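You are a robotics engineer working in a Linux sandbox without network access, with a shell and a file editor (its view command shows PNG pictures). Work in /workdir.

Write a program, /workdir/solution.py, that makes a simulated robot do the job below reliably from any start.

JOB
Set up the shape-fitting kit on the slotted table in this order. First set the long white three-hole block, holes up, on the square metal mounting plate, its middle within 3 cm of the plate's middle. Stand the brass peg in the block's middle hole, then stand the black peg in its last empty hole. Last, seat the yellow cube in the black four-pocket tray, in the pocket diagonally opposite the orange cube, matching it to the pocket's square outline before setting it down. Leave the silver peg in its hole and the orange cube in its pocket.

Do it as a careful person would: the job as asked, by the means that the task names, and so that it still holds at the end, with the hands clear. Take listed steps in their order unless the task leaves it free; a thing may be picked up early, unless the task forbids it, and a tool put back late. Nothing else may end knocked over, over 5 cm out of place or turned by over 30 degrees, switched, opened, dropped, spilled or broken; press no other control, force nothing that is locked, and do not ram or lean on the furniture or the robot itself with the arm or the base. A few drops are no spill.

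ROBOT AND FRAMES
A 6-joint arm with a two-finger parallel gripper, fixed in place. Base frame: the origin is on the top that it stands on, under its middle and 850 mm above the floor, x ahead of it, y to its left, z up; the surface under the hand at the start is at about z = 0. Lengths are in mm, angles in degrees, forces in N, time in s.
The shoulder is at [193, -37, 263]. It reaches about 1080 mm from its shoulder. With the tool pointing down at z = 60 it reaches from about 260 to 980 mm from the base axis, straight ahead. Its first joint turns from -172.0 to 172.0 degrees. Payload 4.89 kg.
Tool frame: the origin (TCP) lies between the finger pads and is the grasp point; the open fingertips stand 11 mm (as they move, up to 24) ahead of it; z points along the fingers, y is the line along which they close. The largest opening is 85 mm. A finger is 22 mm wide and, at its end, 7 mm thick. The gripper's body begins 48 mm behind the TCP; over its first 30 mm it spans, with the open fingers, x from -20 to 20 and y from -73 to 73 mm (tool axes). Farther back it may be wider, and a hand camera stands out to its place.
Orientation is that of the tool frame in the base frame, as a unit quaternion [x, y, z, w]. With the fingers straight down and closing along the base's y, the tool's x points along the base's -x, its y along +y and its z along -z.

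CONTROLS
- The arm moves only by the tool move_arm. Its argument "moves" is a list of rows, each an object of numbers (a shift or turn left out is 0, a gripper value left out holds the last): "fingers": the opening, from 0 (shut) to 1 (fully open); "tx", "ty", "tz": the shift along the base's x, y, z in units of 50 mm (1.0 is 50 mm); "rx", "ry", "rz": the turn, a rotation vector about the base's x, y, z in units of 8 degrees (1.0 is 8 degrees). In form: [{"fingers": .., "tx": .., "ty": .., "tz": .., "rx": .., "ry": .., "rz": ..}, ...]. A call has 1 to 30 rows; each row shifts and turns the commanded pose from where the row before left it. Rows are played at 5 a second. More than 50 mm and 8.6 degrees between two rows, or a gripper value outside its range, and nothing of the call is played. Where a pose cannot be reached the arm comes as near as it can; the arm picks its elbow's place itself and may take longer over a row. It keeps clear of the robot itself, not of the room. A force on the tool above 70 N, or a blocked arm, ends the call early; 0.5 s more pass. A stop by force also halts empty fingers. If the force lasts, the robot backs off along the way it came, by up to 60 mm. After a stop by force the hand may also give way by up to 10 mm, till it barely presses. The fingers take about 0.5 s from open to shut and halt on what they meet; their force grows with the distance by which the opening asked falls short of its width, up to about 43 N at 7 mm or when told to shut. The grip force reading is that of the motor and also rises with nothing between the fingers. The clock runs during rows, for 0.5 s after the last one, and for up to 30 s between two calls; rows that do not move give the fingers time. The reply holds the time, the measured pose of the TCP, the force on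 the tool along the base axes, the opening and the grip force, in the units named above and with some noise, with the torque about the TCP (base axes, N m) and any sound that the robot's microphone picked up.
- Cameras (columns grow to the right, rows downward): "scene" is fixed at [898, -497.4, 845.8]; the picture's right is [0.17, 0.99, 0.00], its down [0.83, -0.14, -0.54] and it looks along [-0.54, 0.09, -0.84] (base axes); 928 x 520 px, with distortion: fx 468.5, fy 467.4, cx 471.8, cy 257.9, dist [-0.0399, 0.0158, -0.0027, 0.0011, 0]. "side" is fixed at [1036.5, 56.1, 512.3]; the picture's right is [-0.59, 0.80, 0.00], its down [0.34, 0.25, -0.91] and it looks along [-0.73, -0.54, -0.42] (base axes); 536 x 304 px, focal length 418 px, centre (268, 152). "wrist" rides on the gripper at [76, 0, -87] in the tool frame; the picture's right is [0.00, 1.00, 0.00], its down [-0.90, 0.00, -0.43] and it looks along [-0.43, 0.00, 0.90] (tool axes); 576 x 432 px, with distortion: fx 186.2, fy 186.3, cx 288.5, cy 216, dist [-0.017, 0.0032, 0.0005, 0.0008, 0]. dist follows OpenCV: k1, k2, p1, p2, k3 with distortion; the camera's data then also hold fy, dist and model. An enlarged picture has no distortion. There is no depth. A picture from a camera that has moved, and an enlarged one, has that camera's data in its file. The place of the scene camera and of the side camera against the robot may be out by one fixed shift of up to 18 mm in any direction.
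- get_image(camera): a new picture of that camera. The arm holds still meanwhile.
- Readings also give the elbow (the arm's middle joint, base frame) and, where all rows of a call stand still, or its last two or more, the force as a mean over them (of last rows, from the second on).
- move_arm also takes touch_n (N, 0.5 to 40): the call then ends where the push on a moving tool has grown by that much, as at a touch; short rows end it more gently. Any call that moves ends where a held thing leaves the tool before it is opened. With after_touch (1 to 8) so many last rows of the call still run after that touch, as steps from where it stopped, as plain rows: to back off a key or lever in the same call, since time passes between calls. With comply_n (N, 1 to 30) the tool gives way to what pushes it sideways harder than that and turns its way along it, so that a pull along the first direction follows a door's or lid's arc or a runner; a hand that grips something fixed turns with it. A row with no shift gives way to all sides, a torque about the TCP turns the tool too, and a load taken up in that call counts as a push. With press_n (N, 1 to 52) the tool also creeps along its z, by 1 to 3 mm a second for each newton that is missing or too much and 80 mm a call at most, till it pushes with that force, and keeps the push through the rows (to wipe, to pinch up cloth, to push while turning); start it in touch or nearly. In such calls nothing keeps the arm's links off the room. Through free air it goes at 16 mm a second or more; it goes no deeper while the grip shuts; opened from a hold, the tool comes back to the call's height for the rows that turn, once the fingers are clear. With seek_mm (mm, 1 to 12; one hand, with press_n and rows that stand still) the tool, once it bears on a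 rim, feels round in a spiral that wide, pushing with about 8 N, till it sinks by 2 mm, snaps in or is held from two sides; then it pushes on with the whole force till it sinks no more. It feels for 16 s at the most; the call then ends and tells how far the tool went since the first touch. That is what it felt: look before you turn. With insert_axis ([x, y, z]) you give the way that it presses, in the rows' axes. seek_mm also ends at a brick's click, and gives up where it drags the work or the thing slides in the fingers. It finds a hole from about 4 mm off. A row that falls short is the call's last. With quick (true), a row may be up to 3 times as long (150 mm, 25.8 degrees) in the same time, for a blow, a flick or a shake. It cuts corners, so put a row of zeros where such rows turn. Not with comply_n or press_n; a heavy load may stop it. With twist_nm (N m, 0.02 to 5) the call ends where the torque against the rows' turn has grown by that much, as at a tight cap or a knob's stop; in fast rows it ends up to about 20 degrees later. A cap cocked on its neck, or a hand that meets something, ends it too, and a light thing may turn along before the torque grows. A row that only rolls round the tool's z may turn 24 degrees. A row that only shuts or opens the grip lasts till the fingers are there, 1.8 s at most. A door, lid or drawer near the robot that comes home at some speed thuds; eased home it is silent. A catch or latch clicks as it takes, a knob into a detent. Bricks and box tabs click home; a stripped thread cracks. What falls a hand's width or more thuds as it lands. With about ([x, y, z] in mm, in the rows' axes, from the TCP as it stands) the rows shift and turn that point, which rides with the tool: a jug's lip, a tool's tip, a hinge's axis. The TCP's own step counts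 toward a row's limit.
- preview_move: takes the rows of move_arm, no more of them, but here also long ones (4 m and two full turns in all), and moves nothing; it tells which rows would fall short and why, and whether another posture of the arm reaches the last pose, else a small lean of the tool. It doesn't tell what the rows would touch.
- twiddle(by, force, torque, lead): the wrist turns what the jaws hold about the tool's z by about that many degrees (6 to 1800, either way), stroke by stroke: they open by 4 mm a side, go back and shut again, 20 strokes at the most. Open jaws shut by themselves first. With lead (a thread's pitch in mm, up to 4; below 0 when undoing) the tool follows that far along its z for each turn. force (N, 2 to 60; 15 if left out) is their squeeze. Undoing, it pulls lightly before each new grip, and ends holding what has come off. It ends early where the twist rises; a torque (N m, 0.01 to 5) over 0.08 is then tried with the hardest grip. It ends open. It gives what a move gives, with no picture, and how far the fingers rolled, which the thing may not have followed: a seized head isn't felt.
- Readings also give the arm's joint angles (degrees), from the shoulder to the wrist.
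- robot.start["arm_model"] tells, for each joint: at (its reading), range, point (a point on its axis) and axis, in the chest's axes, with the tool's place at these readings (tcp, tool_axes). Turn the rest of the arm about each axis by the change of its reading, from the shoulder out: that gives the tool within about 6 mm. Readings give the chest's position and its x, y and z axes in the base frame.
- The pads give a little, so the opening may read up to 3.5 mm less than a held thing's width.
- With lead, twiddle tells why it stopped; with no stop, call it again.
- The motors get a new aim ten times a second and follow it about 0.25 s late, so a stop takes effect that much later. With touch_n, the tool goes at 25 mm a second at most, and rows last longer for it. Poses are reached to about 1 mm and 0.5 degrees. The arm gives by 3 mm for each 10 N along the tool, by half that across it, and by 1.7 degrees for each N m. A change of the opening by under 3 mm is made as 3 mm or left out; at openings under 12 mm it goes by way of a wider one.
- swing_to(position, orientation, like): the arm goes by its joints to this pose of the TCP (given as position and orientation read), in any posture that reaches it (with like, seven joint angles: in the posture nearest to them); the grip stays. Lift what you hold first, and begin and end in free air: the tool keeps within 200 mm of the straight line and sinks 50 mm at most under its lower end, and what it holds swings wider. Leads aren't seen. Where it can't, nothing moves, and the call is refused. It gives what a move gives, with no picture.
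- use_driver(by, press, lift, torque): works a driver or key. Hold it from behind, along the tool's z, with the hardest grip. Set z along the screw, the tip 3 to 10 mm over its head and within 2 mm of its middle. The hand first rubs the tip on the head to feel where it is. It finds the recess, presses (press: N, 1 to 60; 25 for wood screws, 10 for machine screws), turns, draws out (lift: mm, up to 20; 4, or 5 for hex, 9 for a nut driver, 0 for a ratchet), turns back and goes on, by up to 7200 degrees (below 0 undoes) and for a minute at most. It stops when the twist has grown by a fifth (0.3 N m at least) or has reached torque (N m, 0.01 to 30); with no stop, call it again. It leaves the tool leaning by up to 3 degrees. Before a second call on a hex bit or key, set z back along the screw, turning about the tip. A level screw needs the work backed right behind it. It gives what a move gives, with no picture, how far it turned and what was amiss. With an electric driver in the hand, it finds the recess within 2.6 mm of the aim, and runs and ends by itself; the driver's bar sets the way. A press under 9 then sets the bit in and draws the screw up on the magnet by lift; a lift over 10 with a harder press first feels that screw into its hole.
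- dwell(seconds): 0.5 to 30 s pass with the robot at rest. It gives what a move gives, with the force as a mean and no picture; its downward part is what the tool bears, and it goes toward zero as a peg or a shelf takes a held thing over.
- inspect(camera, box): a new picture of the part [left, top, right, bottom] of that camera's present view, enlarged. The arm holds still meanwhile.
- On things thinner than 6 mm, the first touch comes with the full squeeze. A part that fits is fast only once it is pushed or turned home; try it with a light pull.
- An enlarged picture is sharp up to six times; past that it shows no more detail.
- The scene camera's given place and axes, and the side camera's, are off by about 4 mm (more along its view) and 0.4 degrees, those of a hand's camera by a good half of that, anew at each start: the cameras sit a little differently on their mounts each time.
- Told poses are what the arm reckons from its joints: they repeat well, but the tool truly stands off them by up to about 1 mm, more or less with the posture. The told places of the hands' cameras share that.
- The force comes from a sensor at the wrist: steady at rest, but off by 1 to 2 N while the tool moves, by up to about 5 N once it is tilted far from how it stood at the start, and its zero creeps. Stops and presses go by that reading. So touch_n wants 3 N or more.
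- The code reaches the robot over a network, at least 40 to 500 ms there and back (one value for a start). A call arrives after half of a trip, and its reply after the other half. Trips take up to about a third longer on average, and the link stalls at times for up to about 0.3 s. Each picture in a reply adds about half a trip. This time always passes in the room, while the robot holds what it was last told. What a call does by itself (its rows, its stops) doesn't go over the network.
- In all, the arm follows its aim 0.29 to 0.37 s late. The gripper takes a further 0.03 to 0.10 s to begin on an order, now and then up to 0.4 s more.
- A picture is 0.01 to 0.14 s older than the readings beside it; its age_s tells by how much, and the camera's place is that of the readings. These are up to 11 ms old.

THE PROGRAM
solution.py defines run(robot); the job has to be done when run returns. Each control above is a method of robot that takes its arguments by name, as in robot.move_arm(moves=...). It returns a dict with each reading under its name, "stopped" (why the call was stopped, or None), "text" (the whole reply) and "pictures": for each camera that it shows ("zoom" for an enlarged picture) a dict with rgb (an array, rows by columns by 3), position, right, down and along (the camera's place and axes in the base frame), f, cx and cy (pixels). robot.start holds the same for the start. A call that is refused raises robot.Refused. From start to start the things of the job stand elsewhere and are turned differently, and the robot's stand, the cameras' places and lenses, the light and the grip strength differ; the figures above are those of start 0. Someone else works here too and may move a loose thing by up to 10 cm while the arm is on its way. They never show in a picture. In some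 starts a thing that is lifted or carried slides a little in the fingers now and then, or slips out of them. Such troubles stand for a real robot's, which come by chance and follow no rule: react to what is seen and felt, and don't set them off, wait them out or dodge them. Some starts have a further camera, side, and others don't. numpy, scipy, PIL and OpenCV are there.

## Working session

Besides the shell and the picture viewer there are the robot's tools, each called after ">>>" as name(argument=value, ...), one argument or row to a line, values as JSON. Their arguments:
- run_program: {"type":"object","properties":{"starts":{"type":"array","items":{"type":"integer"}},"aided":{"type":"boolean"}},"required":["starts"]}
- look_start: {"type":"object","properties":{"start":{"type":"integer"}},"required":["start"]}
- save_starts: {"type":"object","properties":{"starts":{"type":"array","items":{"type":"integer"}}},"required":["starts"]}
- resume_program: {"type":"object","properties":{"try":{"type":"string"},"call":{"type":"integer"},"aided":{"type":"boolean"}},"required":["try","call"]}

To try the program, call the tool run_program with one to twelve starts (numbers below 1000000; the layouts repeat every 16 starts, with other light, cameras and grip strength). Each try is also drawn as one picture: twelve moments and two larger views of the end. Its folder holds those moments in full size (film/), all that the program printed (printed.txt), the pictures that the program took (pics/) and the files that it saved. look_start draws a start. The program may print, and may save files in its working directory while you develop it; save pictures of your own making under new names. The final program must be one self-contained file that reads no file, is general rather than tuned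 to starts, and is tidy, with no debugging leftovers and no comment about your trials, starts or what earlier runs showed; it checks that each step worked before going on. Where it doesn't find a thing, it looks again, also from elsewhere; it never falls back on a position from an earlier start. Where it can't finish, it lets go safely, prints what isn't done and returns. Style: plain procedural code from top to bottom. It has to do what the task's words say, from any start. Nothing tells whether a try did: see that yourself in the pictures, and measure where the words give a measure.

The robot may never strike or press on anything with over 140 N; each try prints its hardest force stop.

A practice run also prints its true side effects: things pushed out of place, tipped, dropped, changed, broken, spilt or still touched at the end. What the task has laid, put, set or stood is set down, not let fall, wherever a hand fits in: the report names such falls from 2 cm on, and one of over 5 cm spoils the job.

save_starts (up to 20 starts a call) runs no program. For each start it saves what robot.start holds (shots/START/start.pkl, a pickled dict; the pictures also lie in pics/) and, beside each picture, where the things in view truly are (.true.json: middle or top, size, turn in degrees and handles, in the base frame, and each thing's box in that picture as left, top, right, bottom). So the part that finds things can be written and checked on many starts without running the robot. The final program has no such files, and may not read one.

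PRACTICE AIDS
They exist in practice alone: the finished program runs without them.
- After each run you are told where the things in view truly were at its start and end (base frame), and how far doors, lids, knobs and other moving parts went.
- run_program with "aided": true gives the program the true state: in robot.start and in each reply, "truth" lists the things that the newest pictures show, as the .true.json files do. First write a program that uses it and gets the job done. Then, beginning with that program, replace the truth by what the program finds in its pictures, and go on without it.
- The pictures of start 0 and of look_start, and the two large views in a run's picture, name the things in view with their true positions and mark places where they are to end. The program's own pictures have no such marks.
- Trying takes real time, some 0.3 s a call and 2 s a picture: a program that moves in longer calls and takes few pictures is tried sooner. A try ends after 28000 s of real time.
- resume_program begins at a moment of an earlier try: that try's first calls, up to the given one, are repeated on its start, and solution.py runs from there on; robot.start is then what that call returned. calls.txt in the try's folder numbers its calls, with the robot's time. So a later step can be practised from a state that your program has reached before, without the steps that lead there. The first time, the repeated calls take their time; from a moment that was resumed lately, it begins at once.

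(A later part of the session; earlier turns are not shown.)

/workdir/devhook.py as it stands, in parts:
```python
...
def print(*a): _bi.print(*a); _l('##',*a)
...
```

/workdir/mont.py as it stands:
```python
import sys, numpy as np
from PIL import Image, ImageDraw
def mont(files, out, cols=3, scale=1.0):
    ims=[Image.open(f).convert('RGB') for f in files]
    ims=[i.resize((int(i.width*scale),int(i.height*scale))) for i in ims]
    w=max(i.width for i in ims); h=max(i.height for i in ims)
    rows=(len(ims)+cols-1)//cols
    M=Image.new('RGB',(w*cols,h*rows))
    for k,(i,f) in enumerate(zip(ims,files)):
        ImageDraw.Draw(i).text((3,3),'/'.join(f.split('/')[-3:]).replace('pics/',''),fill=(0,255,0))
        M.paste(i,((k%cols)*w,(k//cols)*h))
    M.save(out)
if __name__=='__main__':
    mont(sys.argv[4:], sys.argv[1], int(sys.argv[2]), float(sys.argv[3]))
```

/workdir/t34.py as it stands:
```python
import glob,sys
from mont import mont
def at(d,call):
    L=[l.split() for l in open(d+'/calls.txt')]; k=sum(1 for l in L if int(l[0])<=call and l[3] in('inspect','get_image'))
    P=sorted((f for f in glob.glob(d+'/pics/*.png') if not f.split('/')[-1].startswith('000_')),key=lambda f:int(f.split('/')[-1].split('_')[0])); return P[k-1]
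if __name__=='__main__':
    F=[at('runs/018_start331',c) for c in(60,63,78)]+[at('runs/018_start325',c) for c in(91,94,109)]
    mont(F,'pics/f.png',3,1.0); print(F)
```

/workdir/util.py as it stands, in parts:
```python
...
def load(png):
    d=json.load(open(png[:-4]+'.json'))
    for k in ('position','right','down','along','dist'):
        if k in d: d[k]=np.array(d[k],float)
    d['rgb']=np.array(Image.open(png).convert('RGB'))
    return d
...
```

>>> run_program(
  starts=[512,513,514,515,516,517,518,519,520,521,522,526],
)

```text
start 512: the program ran to its end; ended at 391 s after 194 calls; force stops 0; side effects: none; picture: runs/024_start512/film.png
truly, at the start (base frame, mm): peg block middle [278.0, -364.0, 15.0], turned 90.0 degrees; mounting plate top [215.0, -552.0, 15.0], turned 90.0 degrees; brass peg middle [325.0, -200.0, 30.0], turned 90.0 degrees; peg block's middle hole top [278.0, -364.0, 5.0], turned 90.0 degrees; plastic peg middle [653.0, -449.0, 30.0], turned -37.0 degrees; peg block's right hole top [278.0, -319.0, 5.0], turned 90.0 degrees; yellow cube middle [724.0, -532.0, 25.0], turned -13.0 degrees; pallet's back right pocket top [516.0, -521.0, 4.0], turned 90.0 degrees; feeder power switch middle [571.0, -192.0, 115.0], turned to -12.0 degrees (shut -12.0, open 12.0); hopper lid middle [653.0, -172.0, 148.0], turned to -0.0 degrees (shut 0.0, open 110.0); socket screw middle [645.0, -147.0, 104.0], turned 125.0 degrees; screw feeder middle [670.0, -172.0, 75.0], turned 90.0 degrees; aluminium peg middle [278.0, -409.0, 35.0], turned 90.0 degrees; cube pallet middle [545.0, -550.0, 9.0], turned 90.0 degrees; orange cube middle [575.0, -580.0, 29.0], turned 90.0 degrees; feeder cord middle [555.0, -70.0, 14.0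]
truly, at the end (base frame, mm): peg block middle [215.0, -551.0, 30.0], turned 90.0 degrees; mounting plate top [215.0, -552.0, 15.0], turned 90.0 degrees; brass peg middle [215.0, -552.0, 50.0], turned 60.0 degrees; peg block's middle hole top [215.0, -551.0, 20.0], turned 90.0 degrees; plastic peg middle [214.0, -507.0, 50.0], turned -81.0 degrees; peg block's right hole top [215.0, -506.0, 20.0], turned 90.0 degrees; yellow cube middle [515.0, -520.0, 29.0], turned -90.0 degrees; pallet's back right pocket top [515.0, -521.0, 4.0], turned 90.0 degrees; aluminium peg middle [214.0, -596.0, 50.0], turned 90.0 degrees; red cube middle [202.0, -824.0, 25.0], turned 68.0 degrees; cube pallet middle [545.0, -550.0, 9.0], turned 90.0 degrees; orange cube middle [574.0, -580.0, 29.0], turned 90.0 degrees
truly, parts that move: feeder power switch turns from -12 (shut) to 12 (open) degrees: -12 at the start, -12 to -12 on the way, -12 at the end; hopper lid turns from 0 (shut) to 110 (open) degrees: -0 at the start, -0 to -0 on the way, -0 at the end
The block is in place.
The brass peg is in place.
The black peg is in place.
The yellow cube is in place.
The kit is set up.

start 513: the program ran to its end; ended at 1031 s after 523 calls; force stops 0; side effects: none; picture: runs/024_start513/film.png
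truly, at the start (base frame, mm): peg block middle [437.0, -161.0, 15.0], turned 90.0 degrees; mounting plate top [215.0, -551.0, 15.0], turned 90.0 degrees; brass peg middle [325.0, -200.0, 30.0], turned 90.0 degrees; peg block's middle hole top [437.0, -161.0, 5.0], turned 90.0 degrees; plastic peg middle [558.0, -310.0, 30.0], turned -71.0 degrees; peg block's right hole top [437.0, -116.0, 5.0], turned 90.0 degrees; yellow cube middle [651.0, -635.0, 25.0], turned -2.0 degrees; pallet's back right pocket top [516.0, -520.0, 4.0], turned 90.0 degrees; cube pallet middle [545.0, -550.0, 9.0], turned 90.0 degrees; orange cube middle [575.0, -579.0, 29.0], turned 90.0 degrees; aluminium peg middle [437.0, -206.0, 35.0], turned 90.0 degrees; feeder power switch middle [571.0, -191.0, 115.0], turned to -12.0 degrees (shut -12.0, open 12.0); hopper lid middle [653.0, -171.0, 148.0], turned to -0.0 degrees (shut 0.0, open 110.0); screw feeder middle [670.0, -171.0, 75.0], turned 90.0 degrees
truly, at the end (base frame, mm): peg block middle [215.0, -550.0, 30.0], turned 84.0 degrees; mounting plate top [215.0, -551.0, 15.0], turned 90.0 degrees; brass peg middle [397.0, -410.0, 10.0], turned 8.0 degrees; peg block's middle hole top [215.0, -550.0, 20.0], turned 84.0 degrees; plastic peg middle [558.0, -310.0, 30.0], turned -71.0 degrees; peg block's right hole top [220.0, -506.0, 20.0], turned 84.0 degrees; yellow cube middle [651.0, -635.0, 25.0], turned -2.0 degrees; pallet's back right pocket top [516.0, -520.0, 4.0], turned 90.0 degrees; feeder power switch middle [571.0, -191.0, 115.0], turned to -12.0 degrees (shut -12.0, open 12.0); cube pallet middle [545.0, -550.0, 9.0], turned 90.0 degrees; aluminium peg middle [211.0, -596.0, 50.0], turned 163.0 degrees; orange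 cube middle [575.0, -579.0, 29.0], turned 90.0 degrees; hopper lid middle [653.0, -171.0, 148.0], turned to -0.0 degrees (shut 0.0, open 110.0); socket screw middle [645.0, -147.0, 104.0], turned 125.0 degrees; screw feeder middle [670.0, -171.0, 75.0], turned 90.0 degrees
truly, parts that move: feeder power switch turns from -12 (shut) to 12 (open) degrees: -12 at the start, -12 to -12 on the way, -12 at the end; hopper lid turns from 0 (shut) to 110 (open) degrees: -0 at the start, -0 to -0 on the way, -0 at the end; emergency stop button slides from 0 (shut) to 5 (open) mm: 0 at the start, 0 to 0 on the way, 0 at the end
Trouble: the block slipped out of the fingers.
Trouble: the block slipped out of the fingers.
The block is in place.
The silver peg was put down, to be taken afresh.
Trouble: the silver peg slipped out of the fingers.
Trouble: the silver peg slipped out of the fingers.
Trouble: the silver peg slipped out of the fingers.
The silver peg is in place.
Trouble: the brass peg slipped out of the fingers.
The brass peg was put down, to be taken afresh.
The brass peg was put down, to be taken afresh.
Trouble: the brass peg slipped out of the fingers.
Trouble: the brass peg slipped out of the fingers.
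Trouble: the brass peg did not come to rest on the table.
Trouble: the brass peg did not come to rest on the table.
Trouble: no place was found to put the brass peg down.
Trouble: no place was found to put the brass peg down.
Trouble: no place was found to put the brass peg down.
Not done: brass peg, black peg, yellow cube.

start 514: the program ran to its end; ended at 375 s after 186 calls; force stops 0; side effects: none; picture: runs/024_start514/film.png
truly, at the start (base frame, mm): peg block middle [309.0, -425.0, 15.0], turned 0.0 degrees; mounting plate top [248.0, -215.0, 15.0], turned 0.0 degrees; brass peg middle [600.0, -325.0, 30.0], turned 0.0 degrees; peg block's middle hole top [309.0, -425.0, 5.0], turned 0.0 degrees; plastic peg middle [448.0, -649.0, 30.0], turned -3.0 degrees; peg block's right hole top [354.0, -425.0, 5.0], turned 0.0 degrees; yellow cube middle [101.0, -863.0, 25.0], turned -156.0 degrees; pallet's back right pocket top [279.0, -516.0, 4.0], turned 0.0 degrees; blue cube middle [-49.0, -575.0, 25.0], turned 3.0 degrees; orange cube middle [220.0, -575.0, 29.0], turned 0.0 degrees; cube pallet middle [250.0, -545.0, 9.0], turned 0.0 degrees; aluminium peg middle [264.0, -425.0, 35.0], turned 0.0 degrees; drilled aluminium bar middle [246.0, -829.0, 6.0], turned 0.0 degrees; red cube middle [-24.0, -202.0, 25.0], turned -22.0 degrees; white cube middle [-173.0, -277.0, 25.0], turned -25.0 degrees
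truly, at the end (base frame, mm): peg block middle [248.0, -214.0, 30.0], turned 0.0 degrees; mounting plate top [248.0, -215.0, 15.0], turned 0.0 degrees; brass peg middle [248.0, -215.0, 50.0], turned -135.0 degrees; peg block's middle hole top [248.0, -214.0, 20.0], turned 0.0 degrees; plastic peg middle [294.0, -214.0, 50.0], turned -154.0 degrees; peg block's right hole top [293.0, -214.0, 20.0], turned 0.0 degrees; yellow cube middle [280.0, -516.0, 29.0], turned 180.0 degrees; pallet's back right pocket top [280.0, -516.0, 4.0], turned 0.0 degrees; aluminium peg middle [203.0, -214.0, 50.0], turned 0.0 degrees; red cube middle [-24.0, -202.0, 25.0], turned -22.0 degrees
truly, parts that move: feeder power switch turns from -12 (shut) to 12 (open) degrees: -12 at the start, -12 to -12 on the way, -12 at the end; hopper lid turns from 0 (shut) to 110 (open) degrees: -0 at the start, -0 to -0 on the way, -0 at the end; pendant power button slides from 0 (shut) to 2 (open) mm: -0 at the start, -0 to -0 on the way, -0 at the end; emergency stop button slides from 0 (shut) to 5 (open) mm: 0 at the start, 0 to 0 on the way, 0 at the end
The block is in place.
The brass peg is in place.
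The black peg is in place.
The yellow cube is in place.
The kit is set up.

start 515: the program ran to its end; ended at 400 s after 182 calls; force stops 0; side effects: none; picture: runs/024_start515/film.png
truly, at the start (base frame, mm): peg block middle [586.0, 99.0, 15.0], turned 135.0 degrees; mounting plate top [542.0, -238.0, 15.0], turned 135.0 degrees; brass peg middle [371.0, 88.0, 30.0], turned 135.0 degrees; peg block's middle hole top [586.0, 99.0, 5.0], turned 135.0 degrees; plastic peg middle [486.0, 139.0, 30.0], turned -107.0 degrees; peg block's right hole top [555.0, 131.0, 5.0], turned 135.0 degrees; yellow cube middle [1033.0, -114.0, 25.0], turned -159.0 degrees; pallet's back right pocket top [733.0, -4.0, 4.0], turned 135.0 degrees; aluminium peg middle [618.0, 68.0, 35.0], turned 135.0 degrees; cube pallet middle [774.0, -4.0, 9.0], turned 135.0 degrees; orange cube middle [816.0, -4.0, 29.0], turned 135.0 degrees; feeder power switch middle [539.0, 268.0, 115.0], turned to -12.0 degrees (shut -12.0, open 12.0); socket screw middle [556.0, 306.0, 104.0], turned -142.0 degrees; socket screw middle [605.0, 320.0, 104.0], turned 140.0 degrees; hopper lid middle [583.0, 340.0, 148.0], turned to -0.0 degrees (shut 0.0, open 110.0); socket screw middle [560.0, 352.0, 104.0], turned 170.0 degrees
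truly, at the end (base frame, mm): peg block middle [543.0, -238.0, 30.0], turned 135.0 degrees; mounting plate top [542.0, -238.0, 15.0], turned 135.0 degrees; brass peg middle [543.0, -237.0, 50.0], turned 104.0 degrees; peg block's middle hole top [543.0, -238.0, 20.0], turned 135.0 degrees; plastic peg middle [511.0, -206.0, 50.0], turned -153.0 degrees; peg block's right hole top [511.0, -206.0, 20.0], turned 135.0 degrees; yellow cube middle [732.0, -3.0, 29.0], turned -45.0 degrees; pallet's back right pocket top [733.0, -4.0, 4.0], turned 135.0 degrees; aluminium peg middle [575.0, -270.0, 50.0], turned 135.0 degrees; cube pallet middle [774.0, -4.0, 9.0], turned 135.0 degrees; red cube middle [725.0, -440.0, 25.0], turned 113.0 degrees; orange cube middle [816.0, -4.0, 29.0], turned 135.0 degrees
truly, parts that move: feeder power switch turns from -12 (shut) to 12 (open) degrees: -12 at the start, -12 to -12 on the way, -12 at the end; hopper lid turns from 0 (shut) to 110 (open) degrees: -0 at the start, -0 to -0 on the way, -0 at the end; emergency stop button slides from 0 (shut) to 5 (open) mm: 0 at the start, 0 to 0 on the way, 0 at the end; pendant power button slides from 0 (shut) to 2 (open) mm: -0 at the start, -0 to -0 on the way, -0 at the end
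The block is in place.
The brass peg is in place.
The black peg is in place.
The yellow cube is in place.
The kit is set up.

start 516: the program ran to its end; ended at 589 s after 282 calls; force stops 0; side effects: none; picture: runs/024_start516/film.png
truly, at the start (base frame, mm): peg block middle [541.0, -150.0, 15.0], turned 0.0 degrees; mounting plate top [348.0, -215.0, 15.0], turned 0.0 degrees; brass peg middle [700.0, -325.0, 30.0], turned 0.0 degrees; peg block's middle hole top [541.0, -150.0, 5.0], turned 0.0 degrees; plastic peg middle [758.0, -439.0, 30.0], turned -18.0 degrees; peg block's right hole top [586.0, -150.0, 5.0], turned 0.0 degrees; yellow cube middle [77.0, -714.0, 25.0], turned 23.0 degrees; pallet's back right pocket top [379.0, -516.0, 4.0], turned 0.0 degrees; aluminium peg middle [496.0, -150.0, 35.0], turned 0.0 degrees
truly, at the end (base frame, mm): peg block middle [348.0, -214.0, 30.0], turned 0.0 degrees; mounting plate top [348.0, -215.0, 15.0], turned 0.0 degrees; brass peg middle [348.0, -214.0, 50.0], turned -135.0 degrees; peg block's middle hole top [348.0, -214.0, 20.0], turned 0.0 degrees; plastic peg middle [394.0, -215.0, 50.0], turned 154.0 degrees; peg block's right hole top [393.0, -214.0, 20.0], turned 0.0 degrees; yellow cube middle [379.0, -516.0, 29.0], turned 0.0 degrees; pallet's back right pocket top [380.0, -516.0, 4.0], turned 0.0 degrees; aluminium peg middle [303.0, -213.0, 50.0], turned 0.0 degrees; red cube middle [76.0, -202.0, 25.0], turned -22.0 degrees
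truly, parts that move: feeder power switch turns from -12 (shut) to 12 (open) degrees: -12 at the start, -12 to -12 on the way, -12 at the end; hopper lid turns from 0 (shut) to 110 (open) degrees: -0 at the start, -0 to -0 on the way, -0 at the end; emergency stop button slides from 0 (shut) to 5 (open) mm: 0 at the start, 0 to 0 on the way, 0 at the end; pendant power button slides from 0 (shut) to 2 (open) mm: -0 at the start, -0 to -0 on the way, -0 at the end
The block is in place.
The brass peg is in place.
Trouble: the black peg slipped out of the fingers.
The black peg was put down, to be taken afresh.
Trouble: the black peg slipped out of the fingers.
The black peg is in place.
The yellow cube is in place.
The kit is set up.

start 517: the program ran to its end; ended at 451 s after 241 calls; force stops 0; side effects: none; picture: runs/024_start517/film.png
truly, at the start (base frame, mm): peg block middle [351.0, -475.0, 15.0], turned 90.0 degrees; mounting plate top [215.0, -551.0, 15.0], turned 90.0 degrees; brass peg middle [325.0, -200.0, 30.0], turned 90.0 degrees; peg block's middle hole top [351.0, -475.0, 5.0], turned 90.0 degrees; plastic peg middle [440.0, -357.0, 30.0], turned 164.0 degrees; peg block's right hole top [351.0, -430.0, 5.0], turned 90.0 degrees; yellow cube middle [439.0, -765.0, 25.0], turned -58.0 degrees; pallet's back right pocket top [516.0, -520.0, 4.0], turned 90.0 degrees; aluminium peg middle [351.0, -520.0, 35.0], turned 90.0 degrees; cube pallet middle [545.0, -550.0, 9.0], turned 90.0 degrees; orange cube middle [575.0, -579.0, 29.0], turned 90.0 degrees; feeder power switch middle [571.0, -191.0, 115.0], turned to -12.0 degrees (shut -12.0, open 12.0)
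truly, at the end (base frame, mm): peg block middle [216.0, -550.0, 30.0], turned 90.0 degrees; mounting plate top [215.0, -551.0, 15.0], turned 90.0 degrees; brass peg middle [216.0, -550.0, 50.0], turned 60.0 degrees; peg block's middle hole top [216.0, -550.0, 20.0], turned 90.0 degrees; plastic peg middle [217.0, -505.0, 50.0], turned -8.0 degrees; peg block's right hole top [216.0, -505.0, 20.0], turned 90.0 degrees; yellow cube middle [517.0, -520.0, 29.0], turned -90.0 degrees; pallet's back right pocket top [516.0, -520.0, 4.0], turned 90.0 degrees; aluminium peg middle [216.0, -595.0, 50.0], turned 90.0 degrees; cube pallet middle [545.0, -550.0, 9.0], turned 90.0 degrees; red cube middle [202.0, -824.0, 25.0], turned 68.0 degrees; orange cube middle [575.0, -579.0, 29.0], turned 90.0 degrees
truly, parts that move: feeder power switch turns from -12 (shut) to 12 (open) degrees: -12 at the start, -12 to -12 on the way, -12 at the end; hopper lid turns from 0 (shut) to 110 (open) degrees: -0 at the start, -0 to -0 on the way, -0 at the end
The block is in place.
The brass peg is in place.
Trouble: the black peg slipped out of the fingers.
The black peg was put down, to be taken afresh.
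The black peg is in place.
The yellow cube is in place.
The kit is set up.

start 518: the program ran to its end; ended at 487 s after 248 calls; force stops 0; side effects: none; picture: runs/024_start518/film.png
truly, at the start (base frame, mm): peg block middle [552.0, -229.0, 15.0], turned 0.0 degrees; mounting plate top [248.0, -215.0, 15.0], turned 0.0 degrees; brass peg middle [600.0, -325.0, 30.0], turned 0.0 degrees; peg block's middle hole top [552.0, -229.0, 5.0], turned 0.0 degrees; plastic peg middle [399.0, -454.0, 30.0], turned 62.0 degrees; peg block's right hole top [597.0, -229.0, 5.0], turned 0.0 degrees; yellow cube middle [199.0, -684.0, 25.0], turned -101.0 degrees; pallet's back right pocket top [279.0, -516.0, 4.0], turned 0.0 degrees; aluminium peg middle [507.0, -229.0, 35.0], turned 0.0 degrees
truly, at the end (base frame, mm): peg block middle [249.0, -215.0, 30.0], turned 1.0 degrees; mounting plate top [248.0, -215.0, 15.0], turned 0.0 degrees; brass peg middle [250.0, -216.0, 50.0], turned -135.0 degrees; peg block's middle hole top [249.0, -215.0, 20.0], turned 1.0 degrees; plastic peg middle [295.0, -215.0, 50.0], turned 162.0 degrees; peg block's right hole top [294.0, -214.0, 20.0], turned 1.0 degrees; yellow cube middle [279.0, -516.0, 29.0], turned -90.0 degrees; pallet's back right pocket top [280.0, -516.0, 4.0], turned 0.0 degrees; aluminium peg middle [205.0, -215.0, 50.0], turned -7.0 degrees; red cube middle [-24.0, -202.0, 25.0], turned -22.0 degrees
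truly, parts that move: feeder power switch turns from -12 (shut) to 12 (open) degrees: -12 at the start, -12 to -12 on the way, -12 at the end; hopper lid turns from 0 (shut) to 110 (open) degrees: -0 at the start, -0 to -0 on the way, -0 at the end; emergency stop button slides from 0 (shut) to 5 (open) mm: 0 at the start, 0 to 0 on the way, 0 at the end; pendant power button slides from 0 (shut) to 2 (open) mm: -0 at the start, -0 to -0 on the way, -0 at the end
Trouble: the block slipped out of the fingers.
Trouble: the block slipped out of the fingers.
The block is in place.
The brass peg is in place.
Trouble: the black peg slipped out of the fingers.
The black peg is in place.
The yellow cube is in place.
The kit is set up.

start 519: the program ran to its end; ended at 475 s after 232 calls; force stops 0; side effects: none; picture: runs/024_start519/film.png
truly, at the start (base frame, mm): peg block middle [378.0, -403.0, 15.0], turned 90.0 degrees; mounting plate top [215.0, -551.0, 15.0], turned 90.0 degrees; brass peg middle [325.0, -200.0, 30.0], turned 90.0 degrees; peg block's middle hole top [378.0, -403.0, 5.0], turned 90.0 degrees; plastic peg middle [450.0, -116.0, 30.0], turned -156.0 degrees; peg block's right hole top [378.0, -358.0, 5.0], turned 90.0 degrees; yellow cube middle [761.0, -715.0, 25.0], turned 124.0 degrees; pallet's back right pocket top [516.0, -520.0, 4.0], turned 90.0 degrees; aluminium peg middle [378.0, -448.0, 35.0], turned 90.0 degrees; feeder power switch middle [571.0, -191.0, 115.0], turned to -12.0 degrees (shut -12.0, open 12.0); cube pallet middle [545.0, -550.0, 9.0], turned 90.0 degrees; socket screw middle [610.0, -176.0, 104.0], turned 173.0 degrees; orange cube middle [575.0, -579.0, 29.0], turned 90.0 degrees
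truly, at the end (base frame, mm): peg block middle [215.0, -552.0, 30.0], turned 90.0 degrees; mounting plate top [215.0, -551.0, 15.0], turned 90.0 degrees; brass peg middle [216.0, -552.0, 50.0], turned 77.0 degrees; peg block's middle hole top [215.0, -552.0, 20.0], turned 90.0 degrees; plastic peg middle [216.0, -508.0, 50.0], turned 166.0 degrees; peg block's right hole top [215.0, -507.0, 20.0], turned 90.0 degrees; yellow cube middle [515.0, -521.0, 29.0], turned 90.0 degrees; pallet's back right pocket top [516.0, -520.0, 4.0], turned 90.0 degrees; aluminium peg middle [215.0, -597.0, 50.0], turned 90.0 degrees; red cube middle [202.0, -824.0, 25.0], turned 68.0 degrees; cube pallet middle [545.0, -550.0, 9.0], turned 90.0 degrees; orange cube middle [575.0, -579.0, 29.0], turned 90.0 degrees
truly, parts that move: feeder power switch turns from -12 (shut) to 12 (open) degrees: -12 at the start, -12 to -12 on the way, -12 at the end; hopper lid turns from 0 (shut) to 110 (open) degrees: -0 at the start, -0 to -0 on the way, -0 at the end; emergency stop button slides from 0 (shut) to 5 (open) mm: 0 at the start, 0 to 0 on the way, 0 at the end
The block is in place.
Trouble: the brass peg slipped out of the fingers.
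The brass peg is in place.
Trouble: the black peg slipped out of the fingers.
The black peg is in place.
The yellow cube is in place.
The kit is set up.

start 520: the program ran to its end; ended at 503 s after 241 calls; force stops 0; side effects: none; picture: runs/024_start520/film.png
truly, at the start (base frame, mm): peg block middle [337.0, -231.0, 15.0], turned 90.0 degrees; mounting plate top [165.0, -552.0, 15.0], turned 90.0 degrees; brass peg middle [275.0, -200.0, 30.0], turned 90.0 degrees; peg block's middle hole top [337.0, -231.0, 5.0], turned 90.0 degrees; plastic peg middle [597.0, -476.0, 30.0], turned 131.0 degrees; peg block's right hole top [337.0, -186.0, 5.0], turned 90.0 degrees; yellow cube middle [625.0, -584.0, 25.0], turned 102.0 degrees; pallet's back right pocket top [466.0, -521.0, 4.0], turned 90.0 degrees; aluminium peg middle [337.0, -276.0, 35.0], turned 90.0 degrees; cube pallet middle [495.0, -550.0, 9.0], turned 90.0 degrees; orange cube middle [525.0, -580.0, 29.0], turned 90.0 degrees; feeder power switch middle [521.0, -192.0, 115.0], turned to -12.0 degrees (shut -12.0, open 12.0); red cube middle [152.0, -824.0, 25.0], turned 68.0 degrees
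truly, at the end (base frame, mm): peg block middle [164.0, -551.0, 30.0], turned 90.0 degrees; mounting plate top [165.0, -552.0, 15.0], turned 90.0 degrees; brass peg middle [164.0, -551.0, 50.0], turned 76.0 degrees; peg block's middle hole top [164.0, -551.0, 20.0], turned 90.0 degrees; plastic peg middle [164.0, -506.0, 50.0], turned 86.0 degrees; peg block's right hole top [164.0, -506.0, 20.0], turned 90.0 degrees; yellow cube middle [464.0, -520.0, 29.0], turned 90.0 degrees; pallet's back right pocket top [465.0, -521.0, 4.0], turned 90.0 degrees; aluminium peg middle [164.0, -596.0, 50.0], turned 90.0 degrees; red cube middle [152.0, -824.0, 25.0], turned 68.0 degrees; cube pallet middle [495.0, -550.0, 9.0], turned 90.0 degrees; orange cube middle [524.0, -580.0, 29.0], turned 90.0 degrees
truly, parts that move: feeder power switch turns from -12 (shut) to 12 (open) degrees: -12 at the start, -12 to -12 on the way, -12 at the end; hopper lid turns from 0 (shut) to 110 (open) degrees: -0 at the start, -0 to -0 on the way, -0 at the end; emergency stop button slides from 0 (shut) to 5 (open) mm: 0 at the start, 0 to 0 on the way, 0 at the end
The block is in place.
Trouble: the brass peg slipped out of the fingers.
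The brass peg was put down, to be taken afresh.
The brass peg is in place.
The black peg is in place.
The yellow cube is in place.
The kit is set up.

start 521: the program ran to its end; ended at 523 s after 243 calls; force stops 0; side effects: none; picture: runs/024_start521/film.png
truly, at the start (base frame, mm): peg block middle [463.0, -171.0, 15.0], turned 0.0 degrees; mounting plate top [248.0, -215.0, 15.0], turned 0.0 degrees; brass peg middle [600.0, -325.0, 30.0], turned 0.0 degrees; peg block's middle hole top [463.0, -171.0, 5.0], turned 0.0 degrees; plastic peg middle [653.0, -459.0, 30.0], turned 74.0 degrees; peg block's right hole top [508.0, -171.0, 5.0], turned 0.0 degrees; yellow cube middle [68.0, -861.0, 25.0], turned -138.0 degrees; pallet's back right pocket top [279.0, -516.0, 4.0], turned 0.0 degrees; feeder power switch middle [608.0, -571.0, 115.0], turned to -12.0 degrees (shut -12.0, open 12.0); cube pallet middle [250.0, -545.0, 9.0], turned 0.0 degrees; orange cube middle [220.0, -575.0, 29.0], turned 0.0 degrees; socket screw middle [624.0, -610.0, 104.0], turned 83.0 degrees; socket screw middle [599.0, -654.0, 104.0], turned 5.0 degrees; hopper lid middle [628.0, -653.0, 148.0], turned to -0.0 degrees (shut 0.0, open 110.0); socket screw middle [653.0, -645.0, 104.0], turned 35.0 degrees; aluminium peg middle [418.0, -171.0, 35.0], turned 0.0 degrees
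truly, at the end (base frame, mm): peg block middle [248.0, -215.0, 30.0], turned 0.0 degrees; mounting plate top [248.0, -215.0, 15.0], turned 0.0 degrees; brass peg middle [249.0, -215.0, 50.0], turned -135.0 degrees; peg block's middle hole top [248.0, -215.0, 20.0], turned 0.0 degrees; plastic peg middle [294.0, -214.0, 50.0], turned -80.0 degrees; peg block's right hole top [293.0, -215.0, 20.0], turned 0.0 degrees; yellow cube middle [280.0, -516.0, 29.0], turned -90.0 degrees; pallet's back right pocket top [280.0, -516.0, 4.0], turned 0.0 degrees; aluminium peg middle [203.0, -215.0, 50.0], turned 0.0 degrees; red cube middle [-24.0, -202.0, 25.0], turned -22.0 degrees
truly, parts that move: feeder power switch turns from -12 (shut) to 12 (open) degrees: -12 at the start, -12 to -12 on the way, -12 at the end; hopper lid turns from 0 (shut) to 110 (open) degrees: -0 at the start, -0 to -0 on the way, -0 at the end; emergency stop button slides from 0 (shut) to 5 (open) mm: 0 at the start, 0 to 0 on the way, 0 at the end; pendant power button slides from 0 (shut) to 2 (open) mm: -0 at the start, -0 to -0 on the way, -0 at the end
The block is in place.
The brass peg is in place.
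Trouble: the black peg slipped out of the fingers.
The black peg was put down, to be taken afresh.
The black peg is in place.
The yellow cube is in place.
The kit is set up.

start 522: the program ran to its end; ended at 466 s after 233 calls; force stops 0; side effects: none; picture: runs/024_start522/film.png
truly, at the start (base frame, mm): peg block middle [804.0, 171.0, 15.0], turned 45.0 degrees; mounting plate top [398.0, 95.0, 15.0], turned 45.0 degrees; brass peg middle [725.0, 265.0, 30.0], turned 45.0 degrees; peg block's middle hole top [804.0, 171.0, 5.0], turned 45.0 degrees; plastic peg middle [958.0, -107.0, 30.0], turned -1.0 degrees; peg block's right hole top [836.0, 202.0, 5.0], turned 45.0 degrees; yellow cube middle [518.0, -562.0, 25.0], turned 6.0 degrees; pallet's back right pocket top [633.0, -96.0, 4.0], turned 45.0 degrees; blue cube middle [442.0, -370.0, 25.0], turned 48.0 degrees; red cube middle [196.0, -89.0, 25.0], turned 23.0 degrees; orange cube middle [633.0, -180.0, 29.0], turned 45.0 degrees; cube pallet middle [633.0, -138.0, 9.0], turned 45.0 degrees; white cube middle [144.0, -247.0, 25.0], turned 20.0 degrees; blue cube middle [121.0, -156.0, 25.0], turned 57.0 degrees
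truly, at the end (base frame, mm): peg block middle [399.0, 95.0, 30.0], turned 45.0 degrees; mounting plate top [398.0, 95.0, 15.0], turned 45.0 degrees; brass peg middle [399.0, 94.0, 50.0], turned -105.0 degrees; peg block's middle hole top [399.0, 95.0, 20.0], turned 45.0 degrees; plastic peg middle [431.0, 127.0, 50.0], turned 45.0 degrees; peg block's right hole top [430.0, 127.0, 20.0], turned 45.0 degrees; yellow cube middle [633.0, -97.0, 29.0], turned 45.0 degrees; pallet's back right pocket top [633.0, -96.0, 4.0], turned 45.0 degrees; aluminium peg middle [367.0, 63.0, 50.0], turned 46.0 degrees; red cube middle [196.0, -89.0, 25.0], turned 23.0 degrees
truly, parts that move: feeder power switch turns from -12 (shut) to 12 (open) degrees: -12 at the start, -12 to -12 on the way, -12 at the end; hopper lid turns from 0 (shut) to 110 (open) degrees: -0 at the start, -0 to -0 on the way, -0 at the end; pendant power button slides from 0 (shut) to 2 (open) mm: -0 at the start, -0 to -0 on the way, -0 at the end; emergency stop button slides from 0 (shut) to 5 (open) mm: 0 at the start, 0 to 0 on the way, 0 at the end
The block is in place.
The brass peg is in place.
Trouble: the black peg slipped out of the fingers.
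The black peg is in place.
The yellow cube is in place.
The kit is set up.

start 526: the program ran to its end; ended at 369 s after 191 calls; force stops 0; side effects: none; picture: runs/024_start526/film.png
truly, at the start (base frame, mm): peg block middle [350.0, -391.0, 15.0], turned 90.0 degrees; mounting plate top [215.0, -552.0, 15.0], turned 90.0 degrees; brass peg middle [325.0, -200.0, 30.0], turned 90.0 degrees; peg block's middle hole top [350.0, -391.0, 5.0], turned 90.0 degrees; plastic peg middle [508.0, -193.0, 30.0], turned -125.0 degrees; peg block's right hole top [350.0, -346.0, 5.0], turned 90.0 degrees; yellow cube middle [471.0, -650.0, 25.0], turned 90.0 degrees; pallet's back right pocket top [516.0, -521.0, 4.0], turned 90.0 degrees; aluminium peg middle [350.0, -436.0, 35.0], turned 90.0 degrees; red cube middle [202.0, -824.0, 25.0], turned 68.0 degrees; cube pallet middle [545.0, -550.0, 9.0], turned 90.0 degrees
truly, at the end (base frame, mm): peg block middle [215.0, -552.0, 30.0], turned 90.0 degrees; mounting plate top [215.0, -552.0, 15.0], turned 90.0 degrees; brass peg middle [216.0, -552.0, 50.0], turned 60.0 degrees; peg block's middle hole top [215.0, -552.0, 20.0], turned 90.0 degrees; plastic peg middle [215.0, -507.0, 50.0], turned 145.0 degrees; peg block's right hole top [215.0, -507.0, 20.0], turned 90.0 degrees; yellow cube middle [515.0, -520.0, 29.0], turned 90.0 degrees; pallet's back right pocket top [516.0, -521.0, 4.0], turned 90.0 degrees; aluminium peg middle [214.0, -597.0, 50.0], turned 90.0 degrees; cube pallet middle [545.0, -550.0, 9.0], turned 90.0 degrees; red cube middle [202.0, -824.0, 25.0], turned 68.0 degrees; orange cube middle [575.0, -580.0, 29.0], turned 90.0 degrees
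truly, parts that move: feeder power switch turns from -12 (shut) to 12 (open) degrees: -12 at the start, -12 to -12 on the way, -12 at the end; hopper lid turns from 0 (shut) to 110 (open) degrees: -0 at the start, -0 to -0 on the way, -0 at the end
The block is in place.
The brass peg is in place.
The black peg is in place.
The yellow cube is in place.
The kit is set up.
```

```bash
cd /workdir; tail -75 runs/024_start513/calls.txt | awk '{printf "%s:%s:%s ", $1,$2,$4}'; echo; python - <<'E'
import json,numpy as np
from t34 import at
d='runs/024_start513'
L=[l.split() for l in open(d+'/calls.txt')]
for l in L:
    k=int(l[0])
    if k>=455 and l[3] in('inspect','get_image'):
        f=at(d,k); j=json.load(open(f[:-3]+'json')); print(k,l[1],f.split('/')[-1],np.round(j['position']),np.round(j['right'],2),np.round(j['along'],2))
E
```

```text
449:881.8:inspect 450:884.1:move_arm 451:884.2:inspect 452:886.8:move_arm 453:886.9:inspect 454:889.1:move_arm 455:889.2:inspect 456:891.7:move_arm 457:891.8:inspect 458:894.1:move_arm 459:894.3:inspect 460:909.8:move_arm 461:909.9:inspect 462:912.1:move_arm 463:912.3:inspect 464:913.4:preview_move 465:915.3:move_arm 466:916.8:move_arm 467:918.5:move_arm 468:918.7:inspect 469:920.2:move_arm 470:924.1:move_arm 471:924.3:inspect 472:926.0:move_arm 473:927.5:move_arm 474:929.6:dwell 475:932.6:move_arm 476:934.5:move_arm 477:934.6:inspect 478:936.9:move_arm 479:937.0:inspect 480:941.0:move_arm 481:941.1:inspect 482:943.4:move_arm 483:943.5:inspect 484:946.1:move_arm 485:946.2:inspect 486:948.4:move_arm 487:948.5:inspect 488:951.0:move_arm 489:951.1:inspect 490:953.3:move_arm 491:953.4:inspect 492:966.4:move_arm 493:966.5:inspect 494:968.7:move_arm 495:968.8:inspect 496:969.8:preview_move 497:972.3:move_arm 498:973.8:move_arm 499:975.5:move_arm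 500:975.7:inspect 501:977.1:move_arm 502:980.9:move_arm 503:981.0:inspect 504:982.7:move_arm 505:984.4:move_arm 506:984.5:inspect 507:987.4:preview_move 508:989.9:move_arm 509:990.0:inspect 510:992.2:move_arm 511:997.1:move_arm 512:998.7:move_arm 513:1000.5:preview_move 514:1004.2:move_arm 515:1004.3:inspect 516:1006.8:move_arm 517:1013.5:move_arm 518:1015.2:move_arm 519:1016.7:move_arm 520:1024.8:move_arm 521:1026.3:move_arm 522:1028.4:move_arm 523:1030.6:move_arm 
455 889.2 500_zoom.png [ 341. -442.  347.] [0.92 0.38 0.  ] [ 0.17 -0.4  -0.9 ]
457 891.8 502_zoom.png [ 175. -511.  347.] [0.92 0.38 0.  ] [ 0.17 -0.4  -0.9 ]
459 894.3 504_zoom.png [ 110. -384.  346.] [0.93 0.36 0.  ] [ 0.16 -0.4  -0.9 ]
461 909.9 506_zoom.png [ 171. -413.  287.] [ 0.91  0.41 -0.  ] [ 0.17 -0.39 -0.9 ]
463 912.3 508_zoom.png [ 299. -355.  287.] [ 0.91  0.41 -0.  ] [ 0.17 -0.39 -0.9 ]
468 918.7 514_zoom.png [ 228. -341.  184.] [0.96 0.26 0.  ] [ 0.12 -0.41 -0.9 ]
471 924.3 517_zoom.png [ 233. -344.  115.] [ 0.98  0.2  -0.01] [ 0.08 -0.42 -0.9 ]
477 934.6 523_zoom.png [ 137. -528.  287.] [ 0.96  0.27 -0.  ] [ 0.11 -0.41 -0.9 ]
479 937.0 525_zoom.png [ 272. -491.  286.] [ 0.96  0.27 -0.  ] [ 0.11 -0.41 -0.9 ]
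481 941.1 527_zoom.png [ 170. -419.  286.] [0.92 0.4  0.  ] [ 0.17 -0.39 -0.9 ]
483 943.5 529_zoom.png [ 296. -362.  287.] [0.91 0.41 0.  ] [ 0.18 -0.39 -0.9 ]
485 946.2 531_zoom.png [ 278. -286.  346.] [0.92 0.39 0.  ] [ 0.17 -0.4  -0.9 ]
487 948.5 533_zoom.png [ 347. -405.  347.] [ 0.91  0.41 -0.  ] [ 0.17 -0.39 -0.91]
489 951.1 535_zoom.png [ 181. -481.  347.] [0.91 0.42 0.  ] [ 0.18 -0.39 -0.9 ]
491 953.4 537_zoom.png [ 112. -356.  346.] [0.92 0.39 0.  ] [ 0.17 -0.39 -0.9 ]
493 966.5 540_zoom.png [ 169. -415.  287.] [ 0.91  0.41 -0.  ] [ 0.18 -0.4  -0.9 ]
495 968.8 542_zoom.png [ 297. -358.  288.] [0.91 0.41 0.  ] [ 0.18 -0.39 -0.91]
500 975.7 547_zoom.png [ 235. -378.  209.] [0.96 0.28 0.  ] [ 0.03 -0.09 -1.  ]
503 981.0 550_zoom.png [ 236. -380.  139.] [0.97 0.24 0.  ] [ 0.02 -0.08 -1.  ]
506 984.5 553_zoom.png [ 237. -379.  179.] [ 0.97  0.24 -0.01] [ 0.02 -0.09 -1.  ]
509 990.0 556_zoom.png [ 290. -325.  193.] [0.99 0.17 0.  ] [-0.01  0.07 -1.  ]
515 1004.3 562_zoom.png [ 391. -380.  228.] [ 0.98  0.18 -0.  ] [-0.02  0.07 -1.  ]
```

```bash
cd /workdir; python - <<'E'
from t34 import at
from mont import mont
d='runs/024_start513'
mont([at(d,c) for c in (461,468,471,493,495,500,503,506,509,515)]+[sorted(__import__('glob').glob(d+'/film/*'))[-1]],'pics/f.png',4,0.62)
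E
ls runs/024_start513/film
```

```text
00_0s.png
01_23s.png
02_64s.png
03_141s.png
04_181s.png
05_238s.png
06_336s.png
07_427s.png
08_528s.png
09_655s.png
10_915s.png
11_1031s.png
```

View /workdir/pics/f.png

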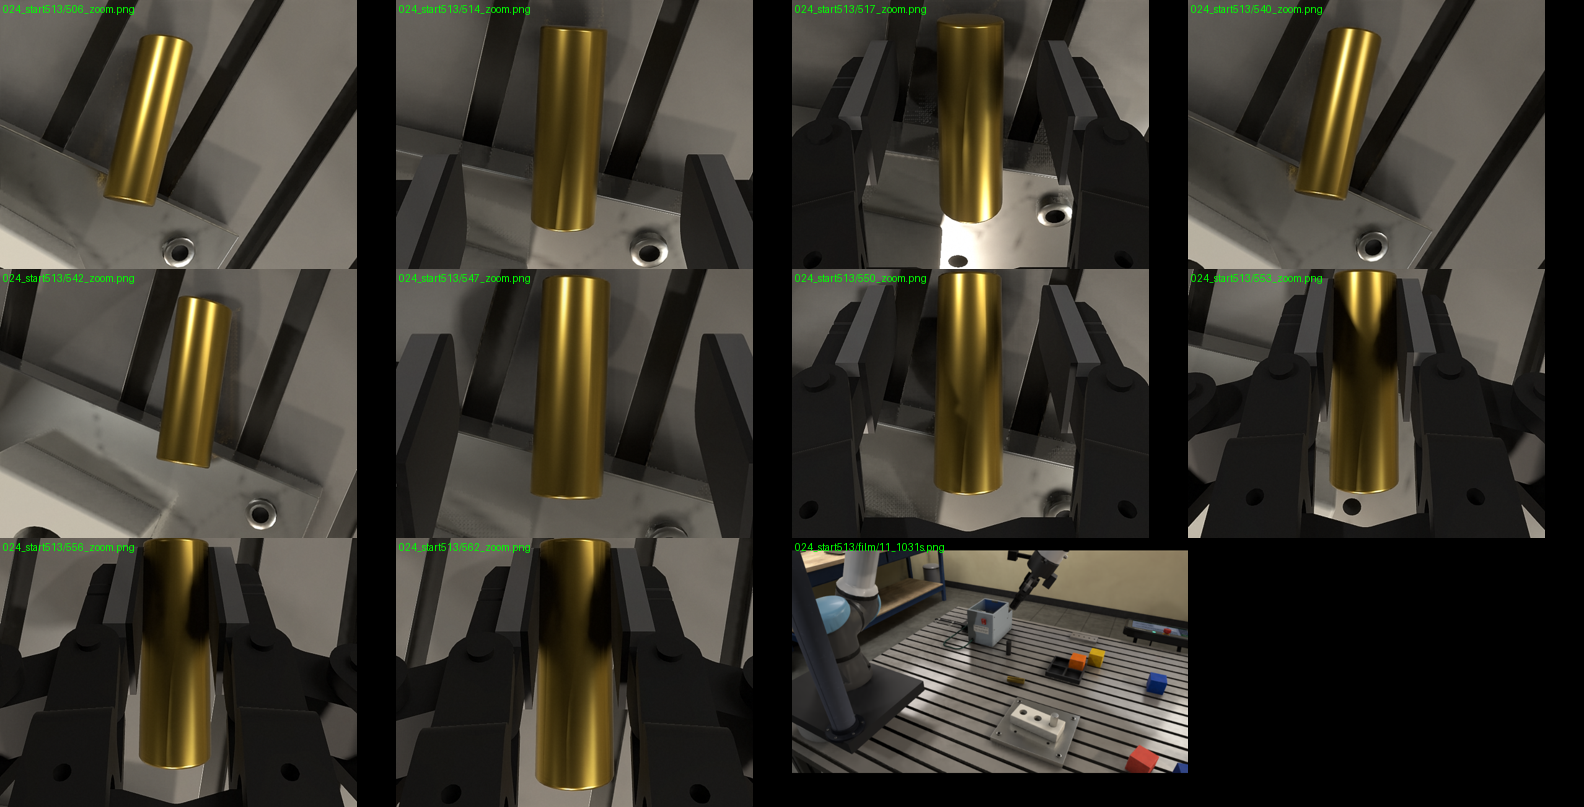

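```bash
cd /workdir; sed -n 50,135p runs/024_start513/calls.txt | awk '{printf "%s:%s:%s ", $1,$2,substr($4,1,4)}'; echo; python - <<'E'
import json,numpy as np
from t34 import at
d='runs/024_start513'
L=[l.split() for l in open(d+'/calls.txt')]
for l in L:
    k=int(l[0])
    if 55<=k<=135 and l[3] in('inspect','get_image'):
        f=at(d,k); j=json.load(open(f[:-3]+'json')); print(k,l[1],np.round(j['position']),np.round(j['along'],2))
E
```

```text
50:107.5:insp 51:141.3:move 52:141.4:insp 53:143.7:move 54:143.8:insp 55:147.1:prev 56:150.8:move 57:152.3:move 58:154.1:move 59:154.2:insp 60:155.7:move 61:159.4:move 62:159.5:insp 63:161.2:move 64:162.7:move 65:164.8:dwel 66:168.9:move 67:170.9:move 68:171.0:insp 69:173.2:move 70:173.4:insp 71:175.6:prev 72:180.6:move 73:182.1:move 74:183.8:move 75:183.9:insp 76:185.4:move 77:189.1:move 78:189.2:insp 79:190.9:move 80:192.6:move 81:192.7:insp 82:194.5:prev 83:199.4:move 84:201.5:dwel 85:207.2:move 86:209.1:move 87:209.3:insp 88:211.5:move 89:211.6:insp 90:217.7:move 91:217.8:insp 92:220.1:move 93:220.2:insp 94:222.6:move 95:222.7:insp 96:224.9:move 97:225.0:insp 98:238.0:move 99:238.1:insp 100:240.3:move 101:240.5:insp 102:244.5:prev 103:248.2:move 104:249.7:move 105:251.4:move 106:251.5:insp 107:253.0:move 108:256.9:move 109:257.1:insp 110:258.8:move 111:260.6:move 112:260.7:insp 113:261.2:prev 114:270.5:move 115:270.7:insp 116:273.6:move 117:274.9:move 118:275.0:insp 119:277.3:move 120:278.9:move 121:280.9:move 122:283.6:move 123:285.2:move 124:285.3:insp 125:287.5:move 126:287.6:insp 127:292.3:move 128:292.4:get_ 129:295.1:move 130:295.2:get_ 131:297.8:move 132:297.9:get_ 133:300.6:move 134:300.7:get_ 135:303.4:move 
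59 154.2 [437. -91. 184.] [ 0.   -0.43 -0.9 ]
62 159.5 [438. -92. 114.] [ 0.   -0.43 -0.9 ]
68 171.0 [ 369. -208.  287.] [ 0.39 -0.17 -0.9 ]
70 173.4 [422. -80. 286.] [ 0.4  -0.16 -0.9 ]
75 183.9 [ 438. -244.  184.] [-0.    0.43 -0.9 ]
78 189.2 [ 438. -244.  115.] [ 0.    0.43 -0.9 ]
81 192.7 [ 437. -243.  155.] [ 0.    0.43 -0.9 ]
87 209.3 [ 351. -283.  287.] [ 0.36 -0.24 -0.9 ]
89 211.6 [ 431. -166.  287.] [ 0.35 -0.25 -0.9 ]
91 217.8 [ 374. -111.  347.] [ 0.36 -0.24 -0.9 ]
93 220.2 [ 492. -179.  347.] [ 0.36 -0.24 -0.9 ]
95 222.7 [ 392. -331.  347.] [ 0.36 -0.23 -0.9 ]
97 225.0 [ 272. -256.  347.] [ 0.35 -0.25 -0.9 ]
99 238.1 [ 360. -245.  287.] [ 0.38 -0.21 -0.9 ]
101 240.5 [ 427. -122.  287.] [ 0.38 -0.21 -0.9 ]
106 251.5 [ 441. -138.  184.] [-0.04 -0.42 -0.9 ]
109 257.1 [ 443. -138.  114.] [-0.05 -0.43 -0.9 ]
112 260.7 [ 442. -138.  154.] [-0.05 -0.43 -0.9 ]
115 270.7 [ 223. -482.  162.] [-0.04 -0.43 -0.9 ]
118 275.0 [ 222. -485.  149.] [-0.05 -0.4  -0.91]
124 285.3 [ 136. -528.  288.] [ 0.11 -0.41 -0.91]
126 287.6 [ 271. -491.  287.] [ 0.12 -0.41 -0.9 ]
128 292.4 [  95. -364.  336.] [ 0.04 -0.42 -0.91]
130 295.2 [ 238. -319.  337.] [ 0.21 -0.37 -0.9 ]
132 297.9 [ 352. -217.  336.] [ 0.35 -0.26 -0.9 ]
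134 300.7 [414. -81. 337.] [ 0.42 -0.09 -0.9 ]
```

```bash
cd /workdir; python - <<'E'
from t34 import at
from mont import mont
d='runs/024_start513'
mont([at(d,c) for c in (62,68,78,81,87,91,99,101)],'pics/f.png',4,0.62)
E
```

```text
(no output)
```

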